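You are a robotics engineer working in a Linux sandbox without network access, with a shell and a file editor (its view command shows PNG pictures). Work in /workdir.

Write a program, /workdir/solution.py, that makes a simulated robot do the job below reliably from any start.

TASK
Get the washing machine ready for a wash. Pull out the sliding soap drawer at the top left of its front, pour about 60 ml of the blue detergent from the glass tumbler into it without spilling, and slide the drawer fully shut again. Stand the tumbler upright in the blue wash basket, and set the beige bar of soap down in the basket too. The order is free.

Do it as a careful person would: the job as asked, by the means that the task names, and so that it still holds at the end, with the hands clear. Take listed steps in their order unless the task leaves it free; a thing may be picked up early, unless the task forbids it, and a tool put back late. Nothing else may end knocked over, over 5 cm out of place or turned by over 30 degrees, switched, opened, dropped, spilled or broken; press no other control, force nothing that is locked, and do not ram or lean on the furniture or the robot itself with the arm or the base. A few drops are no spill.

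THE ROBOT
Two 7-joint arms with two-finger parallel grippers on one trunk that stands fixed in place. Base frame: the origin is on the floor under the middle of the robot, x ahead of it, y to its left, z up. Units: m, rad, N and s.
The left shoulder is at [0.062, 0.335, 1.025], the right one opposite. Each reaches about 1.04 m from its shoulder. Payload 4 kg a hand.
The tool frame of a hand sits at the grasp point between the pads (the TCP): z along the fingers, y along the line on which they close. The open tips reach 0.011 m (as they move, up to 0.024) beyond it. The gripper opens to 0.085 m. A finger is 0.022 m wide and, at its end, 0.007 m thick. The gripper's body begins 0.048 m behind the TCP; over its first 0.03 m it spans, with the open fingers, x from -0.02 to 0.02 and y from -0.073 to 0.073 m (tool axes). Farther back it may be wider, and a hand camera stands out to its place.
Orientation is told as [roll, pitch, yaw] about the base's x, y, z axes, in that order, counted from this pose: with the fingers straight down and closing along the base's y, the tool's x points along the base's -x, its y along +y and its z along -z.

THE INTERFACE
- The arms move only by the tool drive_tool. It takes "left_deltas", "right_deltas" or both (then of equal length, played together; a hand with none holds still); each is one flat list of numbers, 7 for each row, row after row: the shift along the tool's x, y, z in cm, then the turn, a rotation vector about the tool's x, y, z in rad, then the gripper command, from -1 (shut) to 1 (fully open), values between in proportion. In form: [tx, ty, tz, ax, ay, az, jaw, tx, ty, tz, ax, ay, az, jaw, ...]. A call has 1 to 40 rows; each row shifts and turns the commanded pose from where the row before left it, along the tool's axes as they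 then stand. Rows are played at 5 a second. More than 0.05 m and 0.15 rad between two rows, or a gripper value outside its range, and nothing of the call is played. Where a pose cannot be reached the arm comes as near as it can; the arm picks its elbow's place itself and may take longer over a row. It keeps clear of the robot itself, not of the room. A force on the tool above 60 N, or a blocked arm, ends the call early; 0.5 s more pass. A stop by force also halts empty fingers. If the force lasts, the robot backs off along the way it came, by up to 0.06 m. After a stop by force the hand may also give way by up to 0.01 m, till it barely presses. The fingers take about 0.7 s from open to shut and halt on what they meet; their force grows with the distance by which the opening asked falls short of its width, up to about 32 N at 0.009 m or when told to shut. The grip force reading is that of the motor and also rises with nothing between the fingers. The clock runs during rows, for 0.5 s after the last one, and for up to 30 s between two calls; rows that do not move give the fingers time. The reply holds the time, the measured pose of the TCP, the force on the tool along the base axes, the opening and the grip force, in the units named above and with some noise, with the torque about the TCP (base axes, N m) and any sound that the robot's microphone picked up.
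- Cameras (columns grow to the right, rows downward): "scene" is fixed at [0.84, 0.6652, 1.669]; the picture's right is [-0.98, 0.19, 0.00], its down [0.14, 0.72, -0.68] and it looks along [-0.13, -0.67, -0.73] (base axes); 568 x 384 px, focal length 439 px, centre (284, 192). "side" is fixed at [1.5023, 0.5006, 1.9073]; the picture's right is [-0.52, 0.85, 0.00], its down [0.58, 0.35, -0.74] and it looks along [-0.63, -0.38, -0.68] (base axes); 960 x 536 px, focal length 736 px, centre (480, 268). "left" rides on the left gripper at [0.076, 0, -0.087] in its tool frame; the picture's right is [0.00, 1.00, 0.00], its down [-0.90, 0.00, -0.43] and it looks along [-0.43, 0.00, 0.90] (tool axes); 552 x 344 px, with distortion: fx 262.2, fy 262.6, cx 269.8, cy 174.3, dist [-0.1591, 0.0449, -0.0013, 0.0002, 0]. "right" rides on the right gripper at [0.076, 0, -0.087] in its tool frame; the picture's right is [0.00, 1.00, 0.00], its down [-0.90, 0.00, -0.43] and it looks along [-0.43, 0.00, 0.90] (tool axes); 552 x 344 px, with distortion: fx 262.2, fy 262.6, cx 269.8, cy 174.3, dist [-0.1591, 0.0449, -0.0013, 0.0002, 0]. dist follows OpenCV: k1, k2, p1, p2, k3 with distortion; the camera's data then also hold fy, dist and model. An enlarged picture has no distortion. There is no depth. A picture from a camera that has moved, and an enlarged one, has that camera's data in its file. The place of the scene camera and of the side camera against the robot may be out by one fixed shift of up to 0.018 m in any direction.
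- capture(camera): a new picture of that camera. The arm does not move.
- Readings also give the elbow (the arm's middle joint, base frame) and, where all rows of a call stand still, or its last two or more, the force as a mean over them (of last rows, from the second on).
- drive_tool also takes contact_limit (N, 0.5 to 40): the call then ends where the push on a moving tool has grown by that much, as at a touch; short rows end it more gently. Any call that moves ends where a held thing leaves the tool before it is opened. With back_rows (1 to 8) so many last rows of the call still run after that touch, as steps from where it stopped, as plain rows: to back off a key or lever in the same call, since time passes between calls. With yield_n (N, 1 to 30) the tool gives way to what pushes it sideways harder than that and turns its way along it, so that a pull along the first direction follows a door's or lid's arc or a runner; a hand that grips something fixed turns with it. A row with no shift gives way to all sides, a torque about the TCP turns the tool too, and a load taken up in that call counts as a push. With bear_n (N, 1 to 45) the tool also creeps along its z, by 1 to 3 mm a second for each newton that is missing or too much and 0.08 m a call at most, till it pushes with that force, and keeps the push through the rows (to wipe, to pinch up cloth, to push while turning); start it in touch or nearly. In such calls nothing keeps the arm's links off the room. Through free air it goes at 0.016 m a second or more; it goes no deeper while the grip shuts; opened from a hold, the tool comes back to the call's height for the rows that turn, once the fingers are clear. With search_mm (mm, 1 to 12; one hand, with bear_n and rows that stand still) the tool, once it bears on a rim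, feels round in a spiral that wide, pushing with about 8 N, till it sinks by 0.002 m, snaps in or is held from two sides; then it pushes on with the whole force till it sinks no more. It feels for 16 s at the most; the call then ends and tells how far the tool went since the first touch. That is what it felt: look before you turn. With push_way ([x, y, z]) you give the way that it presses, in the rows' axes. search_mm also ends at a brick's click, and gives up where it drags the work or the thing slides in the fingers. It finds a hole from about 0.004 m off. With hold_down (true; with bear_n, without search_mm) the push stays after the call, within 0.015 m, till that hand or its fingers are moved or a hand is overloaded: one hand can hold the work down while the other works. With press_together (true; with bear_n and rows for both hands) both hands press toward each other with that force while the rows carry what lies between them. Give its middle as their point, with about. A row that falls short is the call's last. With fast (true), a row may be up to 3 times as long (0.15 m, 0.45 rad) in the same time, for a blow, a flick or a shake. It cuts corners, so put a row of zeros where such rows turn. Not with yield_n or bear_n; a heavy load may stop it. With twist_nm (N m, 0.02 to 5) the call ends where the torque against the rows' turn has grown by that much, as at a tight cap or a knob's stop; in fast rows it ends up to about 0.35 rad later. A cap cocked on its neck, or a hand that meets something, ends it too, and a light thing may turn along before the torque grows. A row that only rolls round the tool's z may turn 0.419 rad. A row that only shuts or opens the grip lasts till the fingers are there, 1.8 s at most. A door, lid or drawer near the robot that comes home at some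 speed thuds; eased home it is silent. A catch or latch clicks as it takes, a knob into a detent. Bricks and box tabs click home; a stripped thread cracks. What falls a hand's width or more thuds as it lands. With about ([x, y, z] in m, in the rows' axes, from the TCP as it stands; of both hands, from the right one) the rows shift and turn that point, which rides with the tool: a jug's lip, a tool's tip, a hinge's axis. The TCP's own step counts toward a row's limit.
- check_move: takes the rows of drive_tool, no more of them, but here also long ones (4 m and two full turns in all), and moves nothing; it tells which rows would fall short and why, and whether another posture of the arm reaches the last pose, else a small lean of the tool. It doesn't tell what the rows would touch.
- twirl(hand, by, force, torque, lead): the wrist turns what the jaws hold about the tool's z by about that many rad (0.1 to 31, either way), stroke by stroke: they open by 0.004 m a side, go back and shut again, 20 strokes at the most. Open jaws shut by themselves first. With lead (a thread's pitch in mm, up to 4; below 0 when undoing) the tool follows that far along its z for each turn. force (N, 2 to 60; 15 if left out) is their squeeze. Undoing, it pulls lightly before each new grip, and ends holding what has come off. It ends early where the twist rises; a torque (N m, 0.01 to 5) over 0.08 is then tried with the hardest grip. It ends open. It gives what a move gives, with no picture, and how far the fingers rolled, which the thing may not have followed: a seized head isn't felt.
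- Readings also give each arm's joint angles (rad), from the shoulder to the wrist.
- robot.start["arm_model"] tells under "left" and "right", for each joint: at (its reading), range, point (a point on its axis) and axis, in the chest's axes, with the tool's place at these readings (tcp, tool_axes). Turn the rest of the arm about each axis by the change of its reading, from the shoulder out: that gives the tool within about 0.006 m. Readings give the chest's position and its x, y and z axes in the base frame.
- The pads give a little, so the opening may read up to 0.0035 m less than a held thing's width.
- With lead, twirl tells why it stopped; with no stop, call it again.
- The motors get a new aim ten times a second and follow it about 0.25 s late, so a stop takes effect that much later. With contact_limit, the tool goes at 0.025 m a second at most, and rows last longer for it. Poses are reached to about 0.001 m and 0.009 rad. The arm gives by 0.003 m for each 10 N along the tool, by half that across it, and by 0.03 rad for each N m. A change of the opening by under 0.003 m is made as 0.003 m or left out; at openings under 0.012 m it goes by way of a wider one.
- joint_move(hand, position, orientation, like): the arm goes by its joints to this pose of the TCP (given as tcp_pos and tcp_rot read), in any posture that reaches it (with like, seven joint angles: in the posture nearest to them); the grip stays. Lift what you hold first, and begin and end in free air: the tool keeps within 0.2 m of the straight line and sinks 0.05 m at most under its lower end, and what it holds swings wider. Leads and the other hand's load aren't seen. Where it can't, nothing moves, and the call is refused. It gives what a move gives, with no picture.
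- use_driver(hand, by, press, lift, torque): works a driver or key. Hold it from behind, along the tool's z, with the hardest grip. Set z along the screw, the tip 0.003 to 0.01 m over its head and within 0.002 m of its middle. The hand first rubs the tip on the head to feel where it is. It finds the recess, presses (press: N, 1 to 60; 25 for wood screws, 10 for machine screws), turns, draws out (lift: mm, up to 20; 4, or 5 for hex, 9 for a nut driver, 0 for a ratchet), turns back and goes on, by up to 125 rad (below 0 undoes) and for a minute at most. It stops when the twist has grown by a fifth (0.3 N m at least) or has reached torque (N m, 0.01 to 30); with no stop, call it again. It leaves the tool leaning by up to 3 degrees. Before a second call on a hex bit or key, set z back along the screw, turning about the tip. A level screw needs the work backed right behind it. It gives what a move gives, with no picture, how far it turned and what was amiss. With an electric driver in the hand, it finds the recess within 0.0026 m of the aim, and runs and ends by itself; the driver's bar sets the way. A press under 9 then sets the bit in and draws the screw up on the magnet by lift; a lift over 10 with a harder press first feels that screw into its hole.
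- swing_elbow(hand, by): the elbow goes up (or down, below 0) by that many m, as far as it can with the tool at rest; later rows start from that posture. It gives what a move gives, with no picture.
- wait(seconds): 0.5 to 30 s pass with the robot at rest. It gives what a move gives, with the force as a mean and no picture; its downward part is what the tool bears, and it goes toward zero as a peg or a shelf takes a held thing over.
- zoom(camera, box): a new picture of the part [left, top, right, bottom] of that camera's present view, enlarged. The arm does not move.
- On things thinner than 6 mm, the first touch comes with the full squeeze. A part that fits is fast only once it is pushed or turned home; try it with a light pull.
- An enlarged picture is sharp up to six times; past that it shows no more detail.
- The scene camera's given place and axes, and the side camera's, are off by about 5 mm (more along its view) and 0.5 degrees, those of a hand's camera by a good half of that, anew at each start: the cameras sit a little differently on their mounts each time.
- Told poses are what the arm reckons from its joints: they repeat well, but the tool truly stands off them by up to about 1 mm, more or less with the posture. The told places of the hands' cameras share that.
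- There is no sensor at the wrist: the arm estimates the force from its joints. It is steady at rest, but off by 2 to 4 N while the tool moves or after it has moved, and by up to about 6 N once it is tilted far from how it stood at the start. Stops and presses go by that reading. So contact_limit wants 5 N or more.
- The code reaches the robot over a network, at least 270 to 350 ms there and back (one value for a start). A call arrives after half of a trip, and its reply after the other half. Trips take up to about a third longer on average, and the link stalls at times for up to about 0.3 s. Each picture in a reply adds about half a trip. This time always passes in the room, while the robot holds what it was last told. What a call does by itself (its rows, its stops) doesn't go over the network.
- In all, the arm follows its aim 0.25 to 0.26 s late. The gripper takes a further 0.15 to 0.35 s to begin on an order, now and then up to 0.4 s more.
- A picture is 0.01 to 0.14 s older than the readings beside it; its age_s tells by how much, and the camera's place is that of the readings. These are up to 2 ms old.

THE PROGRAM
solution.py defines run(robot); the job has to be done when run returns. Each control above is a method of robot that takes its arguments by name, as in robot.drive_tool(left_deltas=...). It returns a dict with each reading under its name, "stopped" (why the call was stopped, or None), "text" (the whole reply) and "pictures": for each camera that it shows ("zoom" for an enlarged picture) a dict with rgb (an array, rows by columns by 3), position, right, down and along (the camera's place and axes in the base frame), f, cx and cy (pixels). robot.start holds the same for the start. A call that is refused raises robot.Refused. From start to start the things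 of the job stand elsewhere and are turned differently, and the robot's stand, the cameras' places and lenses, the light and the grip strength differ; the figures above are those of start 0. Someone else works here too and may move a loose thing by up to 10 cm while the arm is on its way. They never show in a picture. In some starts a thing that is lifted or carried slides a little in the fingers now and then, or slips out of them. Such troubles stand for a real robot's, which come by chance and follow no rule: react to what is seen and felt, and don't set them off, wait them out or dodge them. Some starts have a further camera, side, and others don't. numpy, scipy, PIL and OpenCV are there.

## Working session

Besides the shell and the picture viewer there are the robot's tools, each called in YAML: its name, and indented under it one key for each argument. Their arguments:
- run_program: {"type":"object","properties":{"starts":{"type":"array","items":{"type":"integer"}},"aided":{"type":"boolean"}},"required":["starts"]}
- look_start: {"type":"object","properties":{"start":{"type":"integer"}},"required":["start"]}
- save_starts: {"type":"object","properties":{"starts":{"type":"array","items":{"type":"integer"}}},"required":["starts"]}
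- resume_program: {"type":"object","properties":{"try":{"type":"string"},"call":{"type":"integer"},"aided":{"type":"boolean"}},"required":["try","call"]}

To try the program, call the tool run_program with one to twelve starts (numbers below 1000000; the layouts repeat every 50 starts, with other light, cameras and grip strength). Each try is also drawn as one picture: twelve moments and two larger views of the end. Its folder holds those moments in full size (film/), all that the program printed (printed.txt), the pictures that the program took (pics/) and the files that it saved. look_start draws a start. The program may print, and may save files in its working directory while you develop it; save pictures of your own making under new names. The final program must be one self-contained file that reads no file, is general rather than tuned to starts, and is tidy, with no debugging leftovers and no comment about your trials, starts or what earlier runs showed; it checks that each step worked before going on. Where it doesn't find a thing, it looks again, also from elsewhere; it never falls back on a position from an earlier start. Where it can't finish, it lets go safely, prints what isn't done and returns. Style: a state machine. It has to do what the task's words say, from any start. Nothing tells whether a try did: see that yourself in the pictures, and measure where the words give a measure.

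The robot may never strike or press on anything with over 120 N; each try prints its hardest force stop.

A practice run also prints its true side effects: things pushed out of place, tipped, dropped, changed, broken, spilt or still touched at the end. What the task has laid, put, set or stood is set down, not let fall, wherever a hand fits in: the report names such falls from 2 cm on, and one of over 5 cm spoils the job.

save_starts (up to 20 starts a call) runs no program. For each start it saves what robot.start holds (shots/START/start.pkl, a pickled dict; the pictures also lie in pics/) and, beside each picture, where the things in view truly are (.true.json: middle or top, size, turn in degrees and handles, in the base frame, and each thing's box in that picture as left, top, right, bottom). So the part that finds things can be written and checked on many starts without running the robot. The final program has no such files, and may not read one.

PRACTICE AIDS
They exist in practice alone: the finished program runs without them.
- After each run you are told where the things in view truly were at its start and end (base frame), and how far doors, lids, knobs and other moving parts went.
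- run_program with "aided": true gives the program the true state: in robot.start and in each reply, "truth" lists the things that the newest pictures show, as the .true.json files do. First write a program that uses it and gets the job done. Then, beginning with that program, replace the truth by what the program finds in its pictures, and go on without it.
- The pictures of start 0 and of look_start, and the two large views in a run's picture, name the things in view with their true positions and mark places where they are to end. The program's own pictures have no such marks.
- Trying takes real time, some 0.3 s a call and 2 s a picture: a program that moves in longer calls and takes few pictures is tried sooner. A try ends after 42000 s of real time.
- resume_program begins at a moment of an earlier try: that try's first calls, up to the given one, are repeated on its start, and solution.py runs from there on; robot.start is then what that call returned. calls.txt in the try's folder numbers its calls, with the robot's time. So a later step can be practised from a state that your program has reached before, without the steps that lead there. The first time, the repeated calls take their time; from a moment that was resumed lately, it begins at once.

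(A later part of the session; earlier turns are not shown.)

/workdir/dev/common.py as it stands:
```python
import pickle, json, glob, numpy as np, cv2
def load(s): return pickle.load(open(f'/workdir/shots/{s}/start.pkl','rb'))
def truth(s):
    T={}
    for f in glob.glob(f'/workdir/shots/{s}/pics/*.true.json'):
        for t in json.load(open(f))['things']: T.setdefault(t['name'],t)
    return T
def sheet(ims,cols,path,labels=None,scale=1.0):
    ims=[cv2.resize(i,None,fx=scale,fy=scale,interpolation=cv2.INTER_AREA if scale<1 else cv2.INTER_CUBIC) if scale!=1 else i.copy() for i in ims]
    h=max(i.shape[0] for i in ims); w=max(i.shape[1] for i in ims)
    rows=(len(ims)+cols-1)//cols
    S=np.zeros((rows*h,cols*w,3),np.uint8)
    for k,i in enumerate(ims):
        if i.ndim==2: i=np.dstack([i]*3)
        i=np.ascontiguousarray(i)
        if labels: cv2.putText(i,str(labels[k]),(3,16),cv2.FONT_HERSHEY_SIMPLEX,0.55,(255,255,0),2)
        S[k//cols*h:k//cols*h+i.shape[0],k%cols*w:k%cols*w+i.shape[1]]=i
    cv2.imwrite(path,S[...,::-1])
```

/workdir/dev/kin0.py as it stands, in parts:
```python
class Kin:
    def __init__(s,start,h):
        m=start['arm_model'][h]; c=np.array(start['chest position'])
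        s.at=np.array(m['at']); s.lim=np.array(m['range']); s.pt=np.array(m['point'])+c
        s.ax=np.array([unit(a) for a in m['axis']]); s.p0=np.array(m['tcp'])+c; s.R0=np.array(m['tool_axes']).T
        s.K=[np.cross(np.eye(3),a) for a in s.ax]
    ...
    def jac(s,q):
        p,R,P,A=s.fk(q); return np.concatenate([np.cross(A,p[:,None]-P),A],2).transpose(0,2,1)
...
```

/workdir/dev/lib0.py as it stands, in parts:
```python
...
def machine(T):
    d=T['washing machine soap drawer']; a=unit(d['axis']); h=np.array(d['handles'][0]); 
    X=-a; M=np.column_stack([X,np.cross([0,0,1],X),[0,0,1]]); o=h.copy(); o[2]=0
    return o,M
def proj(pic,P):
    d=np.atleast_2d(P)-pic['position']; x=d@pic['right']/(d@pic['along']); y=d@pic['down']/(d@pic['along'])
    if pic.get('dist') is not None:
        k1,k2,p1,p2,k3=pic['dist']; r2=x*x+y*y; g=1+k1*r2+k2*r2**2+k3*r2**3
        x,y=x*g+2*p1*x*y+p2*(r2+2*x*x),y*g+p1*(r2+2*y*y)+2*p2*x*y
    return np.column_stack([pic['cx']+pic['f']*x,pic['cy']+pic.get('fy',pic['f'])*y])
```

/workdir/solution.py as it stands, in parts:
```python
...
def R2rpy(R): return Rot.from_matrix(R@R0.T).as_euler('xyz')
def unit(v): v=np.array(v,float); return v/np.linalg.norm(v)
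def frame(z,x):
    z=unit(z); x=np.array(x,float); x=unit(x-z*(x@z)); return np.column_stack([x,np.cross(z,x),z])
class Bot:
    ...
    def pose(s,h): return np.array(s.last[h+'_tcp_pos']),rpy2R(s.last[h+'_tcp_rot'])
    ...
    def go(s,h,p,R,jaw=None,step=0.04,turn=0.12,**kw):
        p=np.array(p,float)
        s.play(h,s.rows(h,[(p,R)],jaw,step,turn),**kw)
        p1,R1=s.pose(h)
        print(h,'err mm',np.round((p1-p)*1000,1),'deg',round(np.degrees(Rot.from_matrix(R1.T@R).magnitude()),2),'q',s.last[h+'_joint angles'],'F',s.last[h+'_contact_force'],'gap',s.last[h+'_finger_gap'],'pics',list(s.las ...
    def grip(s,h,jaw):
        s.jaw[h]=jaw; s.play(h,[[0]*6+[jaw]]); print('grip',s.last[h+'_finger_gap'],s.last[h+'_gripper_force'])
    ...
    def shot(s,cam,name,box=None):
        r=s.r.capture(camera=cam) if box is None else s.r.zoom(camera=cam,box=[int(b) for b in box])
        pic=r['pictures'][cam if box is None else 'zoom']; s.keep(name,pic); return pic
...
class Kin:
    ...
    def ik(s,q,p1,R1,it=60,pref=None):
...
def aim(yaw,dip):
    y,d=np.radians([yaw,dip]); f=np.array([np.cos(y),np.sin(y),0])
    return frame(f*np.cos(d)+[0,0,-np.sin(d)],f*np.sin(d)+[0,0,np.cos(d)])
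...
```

```bash
cd /workdir/dev; cat lib0.py kin0.py > libx.py; python3 -c "
from common import *
from libx import *
np.set_printoptions(precision=3,suppress=True,linewidth=200)
d='/workdir/runs/005_start0/'
f=lambda n:pickle.load(open(d+n+'.pkl','rb'))
L=['top0','top1','top2','f0','f1','f2','f4','up0','up1']
sheet([f(n)['rgb'][::-1,::-1] for n in L],3,'a.png',L,1)
K=Kin(load(0),'left')
for tag,q0,q1,n,t in f('log'):
    J=K.jac((q0+q1)/2)[0]; N=np.linalg.svd(J)[2][-1]; N*=np.sign(N[2]+1e-9)
    print(tag,n,t,q1,'|dq| %.3f null %.3f'%(np.linalg.norm(q1-q0),N@(q1-q0)), 'N',N.round(2))
"
```

```text
up 1 19.9 [-0.881  0.637 -1.902  1.407  0.899  1.662 -0.799] |dq| 0.137 null 0.016 N [-0.26 -0.4   0.43 -0.   -0.48 -0.45  0.38]
up 1 21.0 [-0.853  0.614 -1.908  1.304  0.892  1.737 -0.757] |dq| 0.139 null -0.014 N [-0.26 -0.39  0.46 -0.   -0.5  -0.43  0.37]
dn 1 22.0 [-0.885  0.637 -1.902  1.412  0.897  1.658 -0.799] |dq| 0.146 null 0.017 N [-0.26 -0.39  0.45 -0.   -0.5  -0.43  0.37]
dn 1 23.0 [-0.895  0.67  -1.899  1.506  0.923  1.602 -0.85 ] |dq| 0.128 null -0.017 N [-0.26 -0.4   0.43 -0.   -0.48 -0.45  0.38]
up 1 24.0 [-0.883  0.635 -1.902  1.408  0.895  1.663 -0.799] |dq| 0.134 null 0.016 N [-0.26 -0.4   0.43 -0.   -0.48 -0.45  0.38]
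up 1 25.0 [-0.843  0.616 -1.902  1.3    0.897  1.74  -0.759] |dq| 0.145 null -0.022 N [-0.26 -0.39  0.46 -0.   -0.5  -0.43  0.37]
dn 1 26.2 [-0.88   0.637 -1.899  1.41   0.901  1.663 -0.801] |dq| 0.147 null 0.018 N [-0.26 -0.39  0.46 -0.   -0.5  -0.43  0.37]
dn 1 27.2 [-0.895  0.674 -1.906  1.508  0.927  1.606 -0.855] |dq| 0.134 null -0.022 N [-0.26 -0.4   0.43 -0.   -0.48 -0.45  0.38]
a 2 28.6 [-1.012  0.778 -1.957  1.593  1.033  1.473 -0.749] |dq| 0.273 null 0.020 N [-0.27 -0.41  0.41 -0.   -0.47 -0.49  0.36]
a 2 29.8 [-1.096  0.915 -1.997  1.665  1.159  1.346 -0.648] |dq| 0.274 null -0.011 N [-0.26 -0.41  0.41 -0.   -0.47 -0.53  0.31]
a 2 31.0 [-1.145  1.056 -2.     1.681  1.264  1.248 -0.496] |dq| 0.257 null -0.001 N [-0.25 -0.4   0.43 -0.01 -0.46 -0.56  0.25]
a 2 32.4 [-1.19   1.203 -1.997  1.681  1.344  1.129 -0.328] |dq| 0.269 null 0.018 N [-0.23 -0.4   0.46 -0.01 -0.46 -0.57  0.2 ]
a 2 33.6 [-1.194  1.365 -2.012  1.606  1.374  1.063 -0.086] |dq| 0.310 null -0.005 N [-0.21 -0.39  0.49 -0.01 -0.47 -0.56  0.17]
a 2 35.0 [-1.176  1.52  -2.054  1.492  1.361  1.025  0.201] |dq| 0.351 null -0.009 N [-0.2  -0.36  0.53 -0.01 -0.5  -0.53  0.15]
b 2 36.4 [-1.107  1.379 -2.004  1.508  1.337  1.136  0.094] |dq| 0.227 null 0.001 N [-0.19 -0.35  0.54 -0.01 -0.51 -0.51  0.16]
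b 2 37.7 [-1.     1.257 -1.955  1.482  1.286  1.264  0.021] |dq| 0.232 null -0.002 N [-0.18 -0.36  0.53 -0.01 -0.51 -0.52  0.17]
b 2 39.1 [-0.855  1.145 -1.888  1.412  1.227  1.405 -0.028] |dq| 0.262 null 0.003 N [-0.16 -0.37  0.53 -0.01 -0.51 -0.5   0.19]
b 2 40.4 [-0.677  1.066 -1.808  1.312  1.175  1.553 -0.052] |dq| 0.282 null 0.001 N [-0.14 -0.37  0.55 -0.   -0.52 -0.48  0.21]
b 2 41.6 [-0.463  1.025 -1.714  1.157  1.131  1.723 -0.059] |dq| 0.334 null -0.002 N [-0.1  -0.35  0.59 -0.   -0.54 -0.43  0.21]
b 2 42.8 [-0.22   0.96  -1.473  0.96   1.009  1.843 -0.005] |dq| 0.439 null 0.206 N [-0.03 -0.31  0.65 -0.   -0.55 -0.36  0.22]
c 1 44.5 [-0.204  0.942 -1.492  0.948  1.002  1.766 -0.024] |dq| 0.086 null 0.016 N [ 0.01 -0.28  0.67  0.   -0.57 -0.31  0.22]
c 1 45.5 [-0.182  0.932 -1.524  0.937  1.025  1.7   -0.052] |dq| 0.086 null -0.017 N [ 0.   -0.28  0.67  0.   -0.58 -0.31  0.21]
c 1 46.6 [-0.169  0.92  -1.536  0.934  1.026  1.613 -0.065] |dq| 0.091 null 0.019 N [-0.   -0.28  0.66  0.   -0.6  -0.31  0.2 ]
c 1 47.8 [-0.148  0.92  -1.562  0.941  1.058  1.525 -0.101] |dq| 0.106 null -0.016 N [-0.01 -0.27  0.65 -0.   -0.61 -0.31  0.2 ]
c 1 48.9 [-0.129  0.911 -1.559  0.941  1.072  1.431 -0.122] |dq| 0.100 null 0.021 N [-0.01 -0.27  0.64 -0.   -0.62 -0.31  0.19]
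c 1 50.1 [-0.105  0.922 -1.583  0.942  1.119  1.337 -0.159] |dq| 0.117 null -0.025 N [-0.02 -0.27  0.63 -0.   -0.63 -0.31  0.18]
d 2 51.8 [-0.321  0.956 -1.634  1.199  1.134  1.122 -0.197] |dq| 0.405 null 0.025 N [-0.03 -0.3   0.6  -0.   -0.62 -0.35  0.2 ]
d 2 53.0 [-0.483  1.018 -1.669  1.382  1.208  0.958 -0.236] |dq| 0.314 null -0.017 N [-0.05 -0.34  0.55 -0.   -0.6  -0.42  0.22]
d 2 54.2 [-0.627  1.105 -1.688  1.534  1.309  0.791 -0.257] |dq| 0.301 null -0.017 N [-0.06 -0.37  0.51 -0.   -0.57 -0.47  0.22]
d 2 55.4 [-0.747  1.208 -1.679  1.623  1.372  0.646 -0.208] |dq| 0.246 null 0.022 N [-0.07 -0.39  0.5  -0.   -0.55 -0.51  0.21]
d 2 56.8 [-0.845  1.328 -1.67   1.682  1.459  0.525 -0.155] |dq| 0.229 null -0.008 N [-0.06 -0.4   0.49 -0.   -0.52 -0.54  0.19]
d 2 58.2 [-0.925  1.473 -1.67   1.698  1.464  0.433 -0.002] |dq| 0.244 null 0.020 N [-0.06 -0.41  0.5  -0.   -0.5  -0.55  0.17]
e 1 59.7 [-0.932  1.541 -1.646  1.712  1.515  0.391  0.012] |dq| 0.100 null -0.015 N [-0.05 -0.41  0.5  -0.   -0.49 -0.55  0.16]
e 1 60.7 [-0.944  1.587 -1.59   1.731  1.602  0.309 -0.016] |dq| 0.144 null 0.019 N [-0.04 -0.44  0.53 -0.   -0.43 -0.59  0.08]
e 1 61.8 [-0.949  1.653 -1.564  1.735  1.669  0.269 -0.016] |dq| 0.106 null -0.011 N [-0.02 -0.46  0.55 -0.   -0.3  -0.62 -0.07]
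e 1 62.8 [-0.956  1.714 -1.529  1.728  1.682  0.215  0.038] |dq| 0.105 null 0.012 N [-0.01 -0.47  0.56 -0.   -0.19 -0.63 -0.19]
e 1 63.8 [-0.965  1.784 -1.503  1.712  1.646  0.169  0.15 ] |dq| 0.148 null -0.006 N [ 0.01 -0.47  0.56  0.   -0.18 -0.63 -0.21]
e 1 64.9 [-0.972  1.881 -1.515  1.689  1.548  0.166  0.347] |dq| 0.242 null -0.008 N [ 0.01 -0.45  0.54  0.   -0.39 -0.6   0.01]
f 1 66.6 [-0.979  2.08  -1.635  1.648  1.405  0.25   0.672] |dq| 0.435 null 0.015 N [-0.02 -0.36  0.45 -0.   -0.6  -0.48  0.29]
f 1 68.0 [-0.981  2.201 -1.676  1.583  1.079  0.279  1.117] |dq| 0.571 null 0.380 N [-0.04 -0.26  0.35 -0.   -0.7  -0.32  0.47]
f 1 69.8 [-0.988  2.201 -1.548  1.511  0.236  0.253  1.967] |dq| 1.206 null 1.173 N [-0.02 -0.15  0.21  0.   -0.74 -0.12  0.61]
f 1 71.4 [-0.967  2.196 -1.438  1.405 -0.309  0.408  2.498] |dq| 0.792 null 0.758 N [ 0.01 -0.15  0.21  0.   -0.75  0.01  0.61]
f 1 72.5 [-0.932  2.199 -1.339  1.307 -0.578  0.574  2.747] |dq| 0.427 null 0.386 N [ 0.04 -0.21  0.31  0.   -0.75  0.13  0.53]
f 1 73.8 [-0.869  2.197 -1.246  1.169 -0.707  0.784  2.827] |dq| 0.314 null 0.216 N [ 0.07 -0.25  0.41  0.   -0.73  0.21  0.43]
g 1 75.3 [-0.911  2.201 -1.208  1.312 -0.916  0.665  3.063] |dq| 0.370 null 0.217 N [ 0.1  -0.27  0.43  0.   -0.71  0.28  0.38]
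g 2 76.4 [-0.909  2.201 -1.208  1.311 -0.915  0.667  3.06 ] |dq| 0.004 null -0.001 N [ 0.11 -0.28  0.42  0.   -0.7   0.32  0.38]
g 3 77.4 [-0.915  2.196 -1.206  1.318 -0.92   0.656  3.058] |dq| 0.016 null 0.001 N [ 0.11 -0.28  0.42  0.   -0.7   0.32  0.38]
g 3 78.5 [-0.915  2.196 -1.206  1.318 -0.92   0.656  3.058] |dq| 0.000 null 0.000 N [ 0.11 -0.28  0.41  0.   -0.7   0.32  0.38]
g 4 79.5 [-0.918  2.194 -1.208  1.326 -0.923  0.644  3.058] |dq| 0.015 null -0.002 N [ 0.11 -0.28  0.41  0.   -0.7   0.32  0.38]
g 5 80.5 [-0.918  2.194 -1.208  1.326 -0.923  0.644  3.058] |dq| 0.000 null 0.000 N [ 0.11 -0.28  0.41  0.   -0.7   0.32  0.38]
g 2 82.0 [-0.916  2.192 -1.208  1.326 -0.925  0.642  3.058] |dq| 0.004 null 0.002 N [ 0.11 -0.28  0.41  0.   -0.7   0.32  0.38]
g 3 83.0 [-0.925  2.199 -1.216  1.344 -0.935  0.62   3.074] |dq| 0.037 null 0.000 N [ 0.11 -0.28  0.41  0.   -0.7   0.32  0.39]
g 5 84.1 [-0.925  2.197 -1.216  1.342 -0.934  0.62   3.074] |dq| 0.003 null -0.000 N [ 0.11 -0.28  0.4   0.   -0.7   0.32  0.39]
g 6 85.2 [-0.925  2.197 -1.216  1.342 -0.934  0.62   3.074] |dq| 0.000 null 0.000 N [ 0.11 -0.28  0.4   0.   -0.7   0.32  0.39]
g 7 86.2 [-0.925  2.197 -1.216  1.342 -0.934  0.62   3.074] |dq| 0.000 null 0.000 N [ 0.11 -0.28  0.4   0.   -0.7   0.32  0.39]
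g 9 87.2 [-0.929  2.194 -1.215  1.349 -0.939  0.607  3.07 ] |dq| 0.017 null -0.001 N [ 0.11 -0.28  0.4   0.   -0.7   0.32  0.39]
h 2 89.0 [-1.011  2.131 -1.251  1.51  -0.949  0.463  3.072] |dq| 0.242 null -0.041 N [ 0.1  -0.27  0.37  0.   -0.71  0.31  0.43]
h 2 90.3 [-1.065  2.035 -1.281  1.632 -0.984  0.356  3.033] |dq| 0.205 null -0.015 N [ 0.08 -0.25  0.31  0.   -0.71  0.3   0.49]
h 2 91.6 [-1.119  1.984 -1.368  1.737 -0.873  0.216  2.876] |dq| 0.284 null -0.214 N [ 0.05 -0.2   0.24  0.   -0.72  0.23  0.57]
h 2 92.8 [-1.159  1.888 -1.415  1.817 -0.841  0.148  2.747] |dq| 0.204 null -0.110 N [ 0.02 -0.13  0.15  0.   -0.73  0.14  0.64]
h 2 94.0 [-1.185  1.724 -1.428  1.868 -0.881  0.136  2.639] |dq| 0.209 null -0.027 N [ 0.01 -0.11  0.12  0.   -0.73  0.11  0.66]
h 2 95.2 [-1.218  1.543 -1.417  1.894 -0.915  0.185  2.517] |dq| 0.230 null -0.024 N [ 0.01 -0.13  0.14  0.   -0.72  0.14  0.65]
i 1 96.4 [-1.18   1.559 -1.487  1.868 -0.92   0.169  2.508] |dq| 0.087 null -0.018 N [ 0.01 -0.14  0.16  0.   -0.72  0.16  0.64]
i 1 97.7 [-1.133  1.616 -1.593  1.854 -0.92   0.11   2.527] |dq| 0.144 null -0.015 N [-0.   -0.12  0.13  0.   -0.72  0.13  0.65]
i 1 98.9 [-1.079  1.635 -1.677  1.829 -0.918  0.058  2.519] |dq| 0.117 null -0.020 N [-0.01 -0.07  0.08  0.   -0.72  0.08  0.68]
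i 1 99.9 [-1.018  1.653 -1.747  1.787 -0.901  0.052  2.512] |dq| 0.105 null -0.023 N [-0.01 -0.05  0.05  0.   -0.72  0.05  0.69]
i 1 101.0 [-0.946  1.688 -1.841  1.752 -0.876  0.005  2.513] |dq| 0.139 null -0.022 N [-0.01 -0.02  0.03  0.   -0.72  0.03  0.7 ]
i 1 102.0 [-0.871  1.698 -1.922  1.707 -0.846 -0.021  2.506] |dq| 0.126 null 0.025 N [-0.   -0.01  0.01 -0.    0.7   0.01 -0.71]
i 1 103.5 [-0.902  1.593 -1.785  1.597 -0.96   0.162  2.522] |dq| 0.299 null 0.123 N [-0.02 -0.06  0.08 -0.   -0.73  0.06  0.68]
i 1 104.5 [-0.908  1.511 -1.667  1.471 -0.937  0.325  2.41 ] |dq| 0.276 null -0.002 N [-0.04 -0.18  0.25 -0.   -0.74  0.2   0.56]
i 1 105.7 [-0.892  1.463 -1.585  1.351 -0.904  0.442  2.309] |dq| 0.221 null -0.004 N [-0.02 -0.23  0.35 -0.   -0.73  0.25  0.48]
i 1 106.9 [-0.862  1.431 -1.511  1.213 -0.866  0.557  2.208] |dq| 0.227 null -0.001 N [-0.   -0.25  0.42  0.   -0.72  0.26  0.42]
i 1 108.1 [-0.82   1.414 -1.449  1.059 -0.827  0.663  2.108] |dq| 0.229 null -0.004 N [ 0.01 -0.24  0.48  0.   -0.72  0.25  0.36]
i 1 109.3 [-0.763  1.41  -1.389  0.876 -0.791  0.777  2.005] |dq| 0.255 null 0.002 N [ 0.02 -0.23  0.53  0.   -0.72  0.23  0.31]
```

View /workdir/dev/a.png

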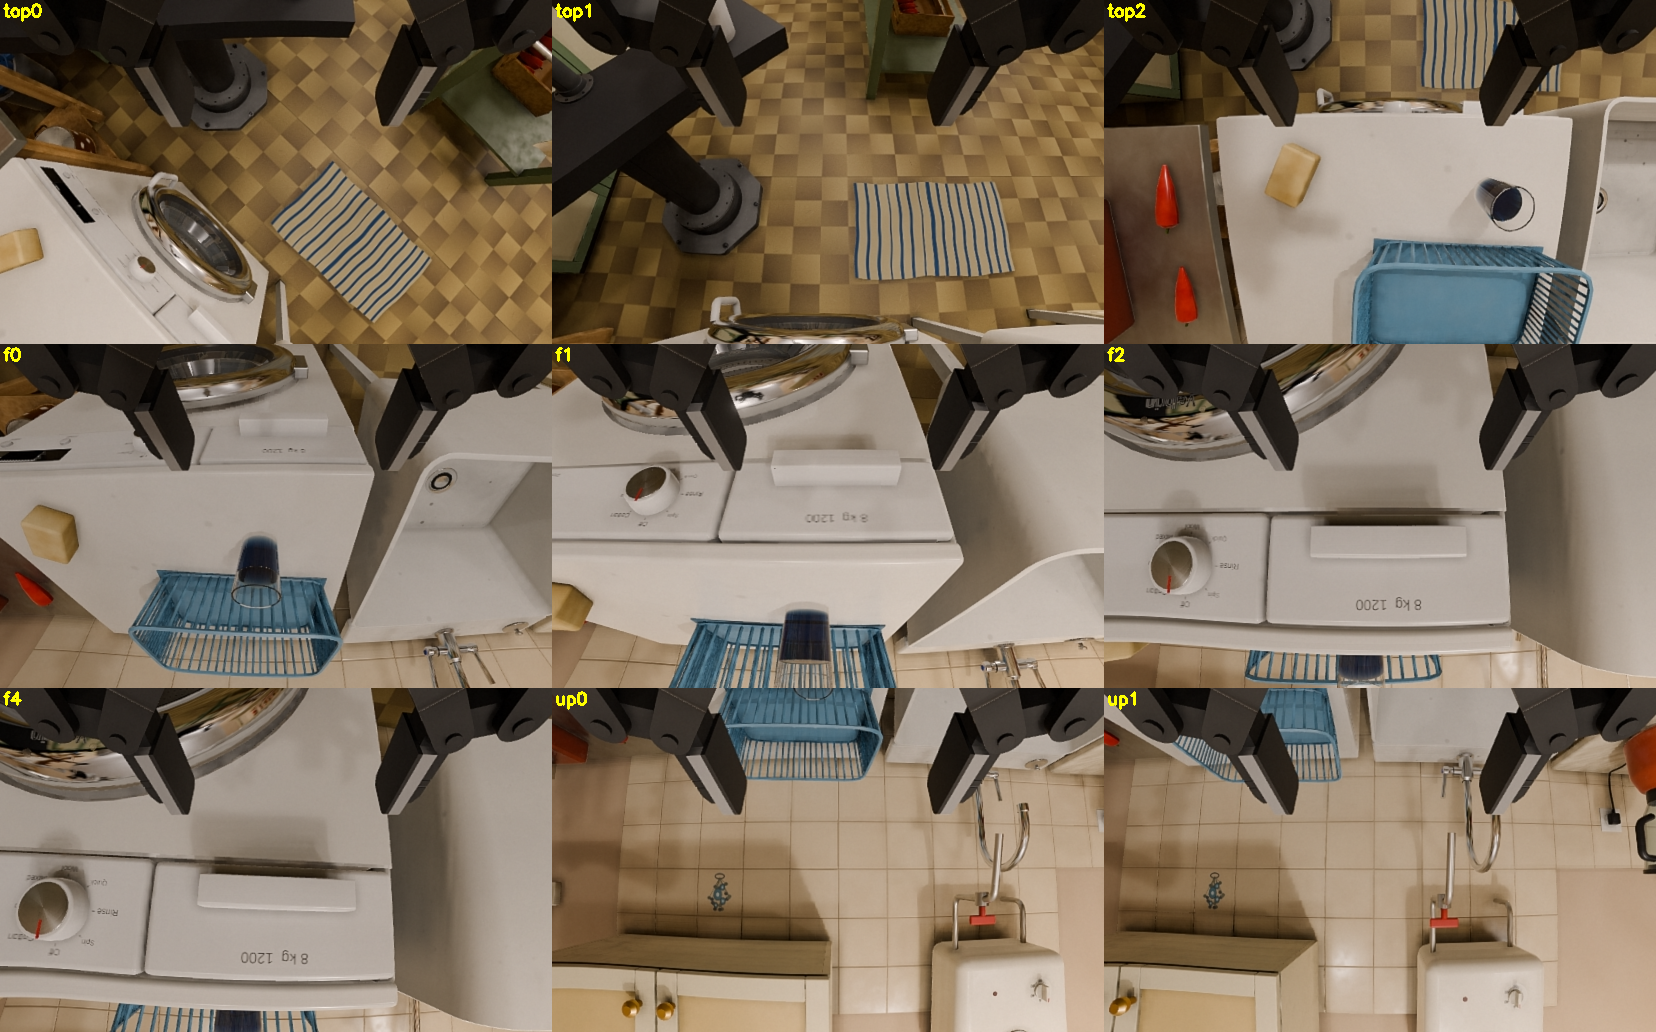

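```bash
cd /workdir/dev; cat > meas.py <<'E'
from common import *
from libx import *
np.set_printoptions(precision=4,suppress=True,linewidth=200)
def rays(pic,uv):
    uv=np.atleast_2d(np.array(uv,float))
    K=np.array([[pic['f'],0,pic['cx']],[0,pic.get('fy',pic['f']),pic['cy']],[0,0,1]])
    d=pic.get('dist'); d=np.zeros(5) if d is None else np.array(d,float)
    n=cv2.undistortPointsIter(uv[:,None],K,d,None,None,(3,50,1e-9))[:,0]
    r=n[:,:1]*pic['right']+n[:,1:]*pic['down']+pic['along']; return r/np.linalg.norm(r,axis=1,keepdims=True)
def tri(*obs):
    A=np.zeros((3,3)); b=np.zeros(3)
    for pic,uv in obs:
        r=rays(pic,uv)[0]; P=np.eye(3)-np.outer(r,r); A+=P; b+=P@pic['position']
    return np.linalg.solve(A,b)
def onz(pic,uv,z):
    r=rays(pic,uv); return pic['position']+r*((z-pic['position'][2])/r[:,2:])
def rectify(pic,o,a,b,ra,rb,res,grid=0.02):
    A=np.arange(ra[0],ra[1],res*np.sign(ra[1]-ra[0])); B=np.arange(rb[0],rb[1],res*np.sign(rb[1]-rb[0]))
    P=o+A[None,:,None]*a+B[:,None,None]*b
    uv=proj(pic,P.reshape(-1,3)).reshape(len(B),len(A),2).astype(np.float32)
    im=cv2.remap(pic['rgb'],uv[...,0],uv[...,1],cv2.INTER_CUBIC)
    if grid:
        for g in np.arange(np.ceil(min(ra)/grid),max(ra)/grid)*grid:
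            x=int(round(abs(g-ra[0])/res)); im[::6,min(x,im.shape[1]-1)]=(255,0,0); cv2.putText(im,'%d'%round(g*1000),(x+1,im.shape[0]-4),0,.35,(0,255,255),1)
        for g in np.arange(np.ceil(min(rb)/grid),max(rb)/grid)*grid:
            y=int(round(abs(g-rb[0])/res)); im[min(y,im.shape[0]-1),::6]=(255,0,0); cv2.putText(im,'%d'%round(g*1000),(1,y-2),0,.35,(0,255,255),1)
    return im
def getter(run):
    d=glob.glob(f'/workdir/runs/{run}*')[0]; return lambda n:pickle.load(open(f'{d}/{n}.pkl','rb'))
E
python3 -c "
from meas import *
f=getter('005'); g=getter('004')
o,M=machine(truth(0)); m=lambda P:(P-o)@M
F=lambda u,v:(551-u,343-v)
print('cup front',m(tri((f('up0'),F(279,273)),(f('up1'),F(181,281)))))
print('cup back',m(tri((f('up0'),F(277,253)),(f('up1'),F(213,254)))))
print('heater',m(tri((f('up0'),F(383,267)),(f('up1'),F(317,268)))))
print('valve',m(tri((f('up0'),F(430,230)),(f('up1'),F(339,235)))))
print('spout',m(tri((f('up0'),F(447,146)),(f('up1'),F(347,146)))))
print('tap',m(tri((f('up0'),F(471,113)),(f('up1'),F(393,126)))))
print('green',m(onz(f('top1'),F(318,97),0)), m(onz(f('top0'),F(487,182),0)))
print('beam',tri((f('top0'),F(353,22)),(f('top1'),F(235,32))))
X,Y,Z=M.T
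sheet([rectify(f(n),o+X*.022,Y,Z,(.14,-.26),(.87,.68),.0005) for n in ('f1','f2')]+[rectify(g(n),o+X*.022,Y,Z,(.14,-.26),(.87,.68),.0005) for n in ('v3','v4')],2,'a.png')
sheet([rectify(f('top2'),o+Z*.85,Y,X,(.3,-.7),(.7,-.1),.0012,.05),rectify(load(0)['pictures']['side'],o+Z*.85,Y,X,(.3,-.7),(.7,-.1),.0012,.05)],2,'b.png')
"
```

```text
cup front [ 0.3193 -0.0038  1.4103]
cup back [ 0.617  -0.0134  1.4286]
heater [0.5744 0.3079 1.4628]
valve [0.3319 0.3201 1.3237]
spout [0.2608 0.3217 1.1528]
tap [0.3342 0.444  1.0762]
green [[-1.0802  0.0849  0.    ]] [[-1.0812  0.6468  0.    ]]
beam [0.1455 0.4782 0.7141]
```

View /workdir/dev/a.png

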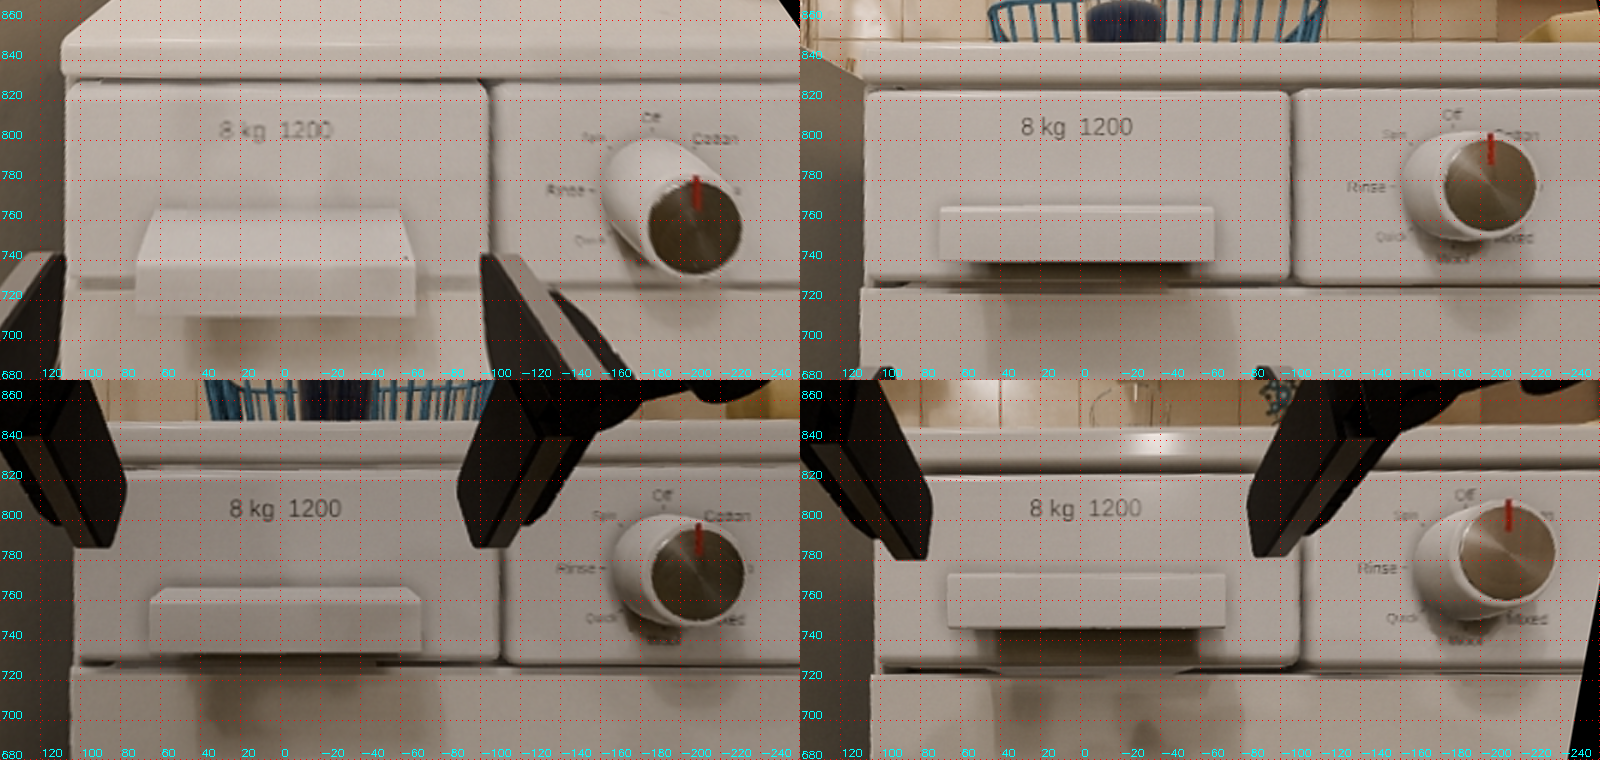

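View /workdir/dev/b.png

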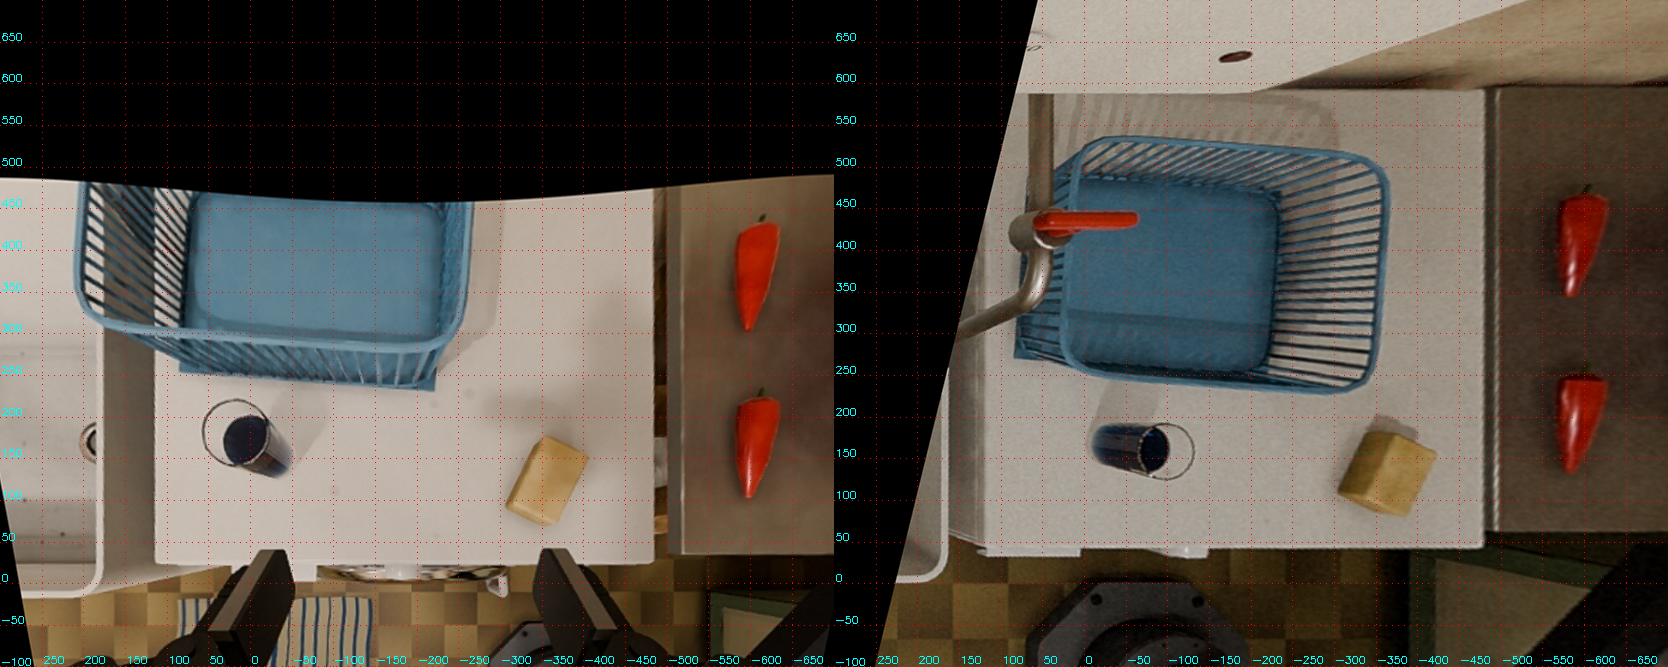

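```bash
cd /workdir; cat > dev/e3.py <<'E'
def run(robot):
    b=Bot(robot); K={h:Kin(robot.start,h) for h in ('left','right')}
    T={t['name']:t for t in robot.start['truth']}
    o,M=machine(T); W=lambda x,y,z:o+M@[x,y,z]; X,Y,Z=M.T
    def jm(h,p,R,seed=[0,.5,0,1.3,0,1,0]):
        q,e=K[h].ik(seed,p,R,pref=np.array(seed))
        b.last=robot.joint_move(hand=h,position=list(p),orientation=list(R2rpy(R)),like=list(q[0]))
        print('jm',q.round(2),e,b.last[h+'_joint angles'],b.last['t'],b.last['stopped'])
    tum=np.array(T['detergent tumbler']['centre'])
    R=aim(-20,0); jm('left',tum+[0,0,.1]-R[:,2]*.1,R)
    b.go('left',tum+[0,0,.012]-R[:,2]*.08,R)
    def zoomat(cam,name,P,r):
        pic=b.shot(cam,name+'_full'); c=proj(pic,P)[0]; b.shot(cam,name,[c[0]-r,c[1]-r,c[0]+r,c[1]+r])
    zoomat('left','t0',tum,85)
    b.go('left',tum+[0,0,.0]-R[:,2]*.15,R)
    R=aim(-20,-15)
    b.go('left',tum+[0,0,-.0]-R[:,2]*.2,R)
    zoomat('left','t1',tum,55)
    z=unit(X*np.cos(.3)+Y*np.sin(.3)); R=frame(z,-X)
    b.go('left',W(-.08,0,.9),aim(-28,0))
    b.go('left',W(-.08,0,.7525),R,jaw=-1)
    b.go('left',W(-.04,0,.7525),R)
    b.go('left',W(-.01,0,.7525),R,step=.003,contact_limit=6); print('touch',(b.pose('left')[0]-o)@M,b.last['text'])
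    b.go('left',W(-.045,0,.7525),R)
    b.grip('left',.3)
    b.go('left',W(-.006,0,.7525),R,step=.01)
    b.shot('left','h0')
    b.grip('left',-1); print(b.last['left_contact_force'])
    for x in (.02,.05,.1,.14,.17):
        b.go('left',W(-.006-x,0,.7525),R,step=.008,yield_n=8)
    b.shot('left','h1')
    b.grip('left',.3)
    b.go('left',W(-.22,0,.7525),R)
    b.go('left',W(-.22,0,.95),R)
    b.go('left',W(-.22,0,.95),aim(-35,20),jaw=1)
    b.shot('left','d0')
    b.go('left',W(-.16,0,.92),aim(-45,55))
    b.shot('left','d1')
    zoomat('scene','d2',W(-.07,0,.78),60)
    zoomat('side','d3',W(-.07,0,.78),80)
    print(b.last['truth'][0])
E
cat dev/libx.py dev/e3.py > solution.py
```

```text
(no output)
```

run_program:
  starts: [0]
  aided: true

```text
start 0: the program ran to its end; ended at 55 s after 34 calls; force stops 0; side effects: none; picture: runs/006_start0/film.png
truly, at the start (base frame, m): washing machine soap drawer middle [0.872, 0.098, 0.77], slid to 0.0 (shut 0.0, open 0.2); detergent tumbler middle [0.883, 0.043, 0.895], turned 148.0 degrees; wash basket middle [0.993, -0.133, 0.905], turned 41.0 degrees; laundry soap middle [0.638, -0.156, 0.87], turned 109.0 degrees; washing machine start button middle [0.501, -0.155, 0.76], slid to -0.0 (shut 0.0, open 0.002); red pepper middle [0.47, -0.401, 0.815], turned -135.0 degrees; washing machine power button middle [0.575, -0.08, 0.76], slid to -0.0 (shut 0.0, open 0.002)
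truly, at the end (base frame, m): washing machine soap drawer middle [0.751, 0.218, 0.77], slid to 0.1703 (shut 0.0, open 0.2); detergent tumbler middle [0.883, 0.043, 0.895], turned 148.0 degrees; wash basket middle [0.993, -0.133, 0.905], turned 41.0 degrees; laundry soap middle [0.638, -0.156, 0.87], turned 109.0 degrees; washing machine program dial middle [0.679, 0.035, 0.776], turned to -0.0 degrees (shut 0.0, open 315.0); red pepper middle [0.47, -0.401, 0.815], turned -135.0 degrees; washing machine power button middle [0.575, -0.08, 0.76], slid to -0.0 (shut 0.0, open 0.002)
truly, parts that move: washing machine soap drawer slides from 0 (shut) to 200 (open) mm: 0 at the start, 0 to 170.3 on the way, 170.3 at the end; washing machine start button slides from 0 (shut) to 2 (open) mm: -0 at the start, -0 to -0 on the way, -0 at the end; washing machine power button slides from 0 (shut) to 2 (open) mm: -0 at the start, -0 to -0 on the way, -0 at the end; washing machine program dial turns from 0 (shut) to 315 (open) degrees: -0 at the start, -0 to -0 on the way, -0 at the end; washing machine door turns from 0 (shut) to 130 (open) degrees: 0 at the start, 0 to 0 on the way, 0 at the end
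-0.28, 0.54, -0.06]
left_finger_gap: 0.0
left_gripper_force: 22.0
left_joint angles: [-0.236, 1.517, -0.302, 1.566, 0.696, -1.33, -1.381]
left_elbow: [0.4671, 0.4339, 1.0499]
right_tcp_pos: [0.4158, -0.1967, 1.1592]
right_tcp_rot: [0.0, 0.0, -0.002]
right_contact_force: [0.2, 0.1, -2.2]
right_ft_torque: [0.04, 0.09, -0.04]
right_finger_gap: 0.0853
right_gripper_force: 0.0
right_joint angles: [-0.194, 0.222, -0.726, 1.302, 0.148, 1.672, 2.635]
right_elbow: [0.1461, -0.354, 1.4358]
left joints allow a turn about the tool's z of: [6.109, -2.793]
chest position: [0.0001, -0.0001, 1.0247]
chest axes: [[1.0, 0.0, 0.0], [0.0, 1.0, 0.0], [0.0, 0.0, 1.0]]
stopped in row 6 (left hand): the force on the tool changed by as much as was asked; the commanded pose now lies on the row's line, as far along as the tool got
left err mm [ 0.3 -0.1  0.5] deg 0.27 q [-0.26, 1.511, -0.295, 1.611, 0.703, -1.361, -1.361] F [0.2, 1.6, 0.9] gap 0.0 pics []
grip 0.0551 0.1
left err mm [ 0.3 -0.1 -1.1] deg 0.31 q [-0.206, 1.524, -0.328, 1.518, 0.66, -1.285, -1.377] F [1.0, 2.8, 1.1] gap 0.0551 pics []
grip 0.0237 31.8
[-1.7, 2.1, 4.3]
left err mm [ 1.2 -1.   2.5] deg 0.33 q [-0.236, 1.517, -0.318, 1.564, 0.686, -1.325, -1.368] F [1.3, 0.5, 5.4] gap 0.0237 pics []
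left err mm [ 1.3 -1.   2.6] deg 0.47 q [-0.284, 1.511, -0.297, 1.627, 0.737, -1.372, -1.36] F [0.4, 0.5, 9.9] gap 0.0237 pics []
left err mm [-0.4  0.5  2.4] deg 0.15 q [-0.367, 1.499, -0.255, 1.737, 0.808, -1.447, -1.33] F [0.7, 1.4, 8.8] gap 0.0237 pics []
left err mm [0.2 0.2 2.7] deg 0.16 q [-0.431, 1.497, -0.216, 1.801, 0.878, -1.497, -1.316] F [1.1, 1.6, 9.8] gap 0.0237 pics []
left err mm [-0.   0.6  2.6] deg 0.45 q [-0.482, 1.492, -0.185, 1.847, 0.932, -1.531, -1.306] F [2.3, 2.1, 9.0] gap 0.0239 pics []
grip 0.0551 0.0
left err mm [-3.  -0.3 -6.2] deg 2.43 q [-0.552, 1.491, -0.129, 1.916, 0.997, -1.56, -1.274] F [0.3, 2.4, 0.6] gap 0.0551 pics []
left err mm [-1.2 -1.1  0.2] deg 0.62 q [-0.59, 0.977, -0.204, 2.189, 0.948, -1.433, -1.457] F [0.5, 1.1, 0.7] gap 0.0551 pics []
left err mm [0.7 1.1 0. ] deg 0.53 q [-0.33, 0.703, 0.178, 2.073, 1.208, -1.178, -0.415] F [0.0, 2.3, 0.7] gap 0.0853 pics []
left err mm [-0.4  0.4  0. ] deg 0.06 q [0.119, 0.681, 0.471, 1.566, 2.037, -0.918, -1.443] F [-0.2, 1.9, -0.2] gap 0.0853 pics []
{'name': 'washing machine soap drawer', 'centre': [0.751, 0.218, 0.77], 'handles': [[0.68, 0.296, 0.751]], 'moves': 'slides', 'axis': [-0.71, 0.71, 0.0], 'now': 0.1703, 'shut_open': [0.0, 0.2]}
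```

```bash
cd /workdir/dev; head -12 ../runs/006*/printed.txt | cut -c1-220; python3 -c "
from meas import *
f=getter('006')
L=['t0','t1','d0','d1','d2','h1']
sheet([f(n)['rgb'] for n in L],2,'a.png',L,1.5)
"
```

```text
solution.py:89: UserWarning: Gimbal lock detected. Setting third angle to zero since it is not possible to uniquely determine all angles.
  R=aim(-20,0); jm('left',tum+[0,0,.1]-R[:,2]*.1,R)
jm [[ 0.24  0.92 -0.12  1.8   0.04 -1.14  0.08]] [0.0002114] [0.237, 0.918, -0.127, 1.801, 0.038, -1.136, 0.089] 9.1 None
left err mm [-0.2  0.1 -0.3] deg 0.28 q [0.248, 1.141, -0.115, 1.679, 0.058, -1.244, 0.082] F [0.3, 1.5, 0.7] gap 0.0853 pics []
left err mm [0.5 0.3 0.2] deg 0.03 q [0.236, 1.129, -0.112, 1.909, 0.065, -1.459, 0.096] F [0.4, 0.9, -0.5] gap 0.0853 pics []
left err mm [-0.1 -0.2 -0.1] deg 0.24 q [0.248, 1.456, -0.084, 1.81, 0.119, -1.948, 0.105] F [0.9, 1.4, 0.1] gap 0.0853 pics []
left err mm [0.5 0.5 0.1] deg 0.15 q [0.017, 1.112, 0.194, 1.92, 0.552, -1.559, -0.209] F [0.3, 1.0, -0.2] gap 0.0853 pics []
left err mm [-0.6 -1.  -0.2] deg 0.3 q [-0.304, 1.506, -0.258, 1.686, 0.747, -1.429, -1.356] F [0.7, 1.6, 0.5] gap 0.0 pics []
left err mm [0.9 0.2 0.3] deg 0.33 q [-0.251, 1.513, -0.291, 1.592, 0.709, -1.353, -1.377] F [0.3, 1.5, -1.1] gap 0.0 pics []
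STOP stopped in row 6 (left hand): the force on the tool changed by as much as was asked; the commanded pose now lies on the row's line, as far along as the tool got
left err mm [-12.3  12.8   0.4] deg 0.3 q [-0.236, 1.517, -0.302, 1.566, 0.696, -1.33, -1.381] F [-1.1, 1.5, 0.7] gap 0.0 pics []
touch [-2.77892965e-02  3.53553391e-04  7.52900000e-01] t: 24.3
```

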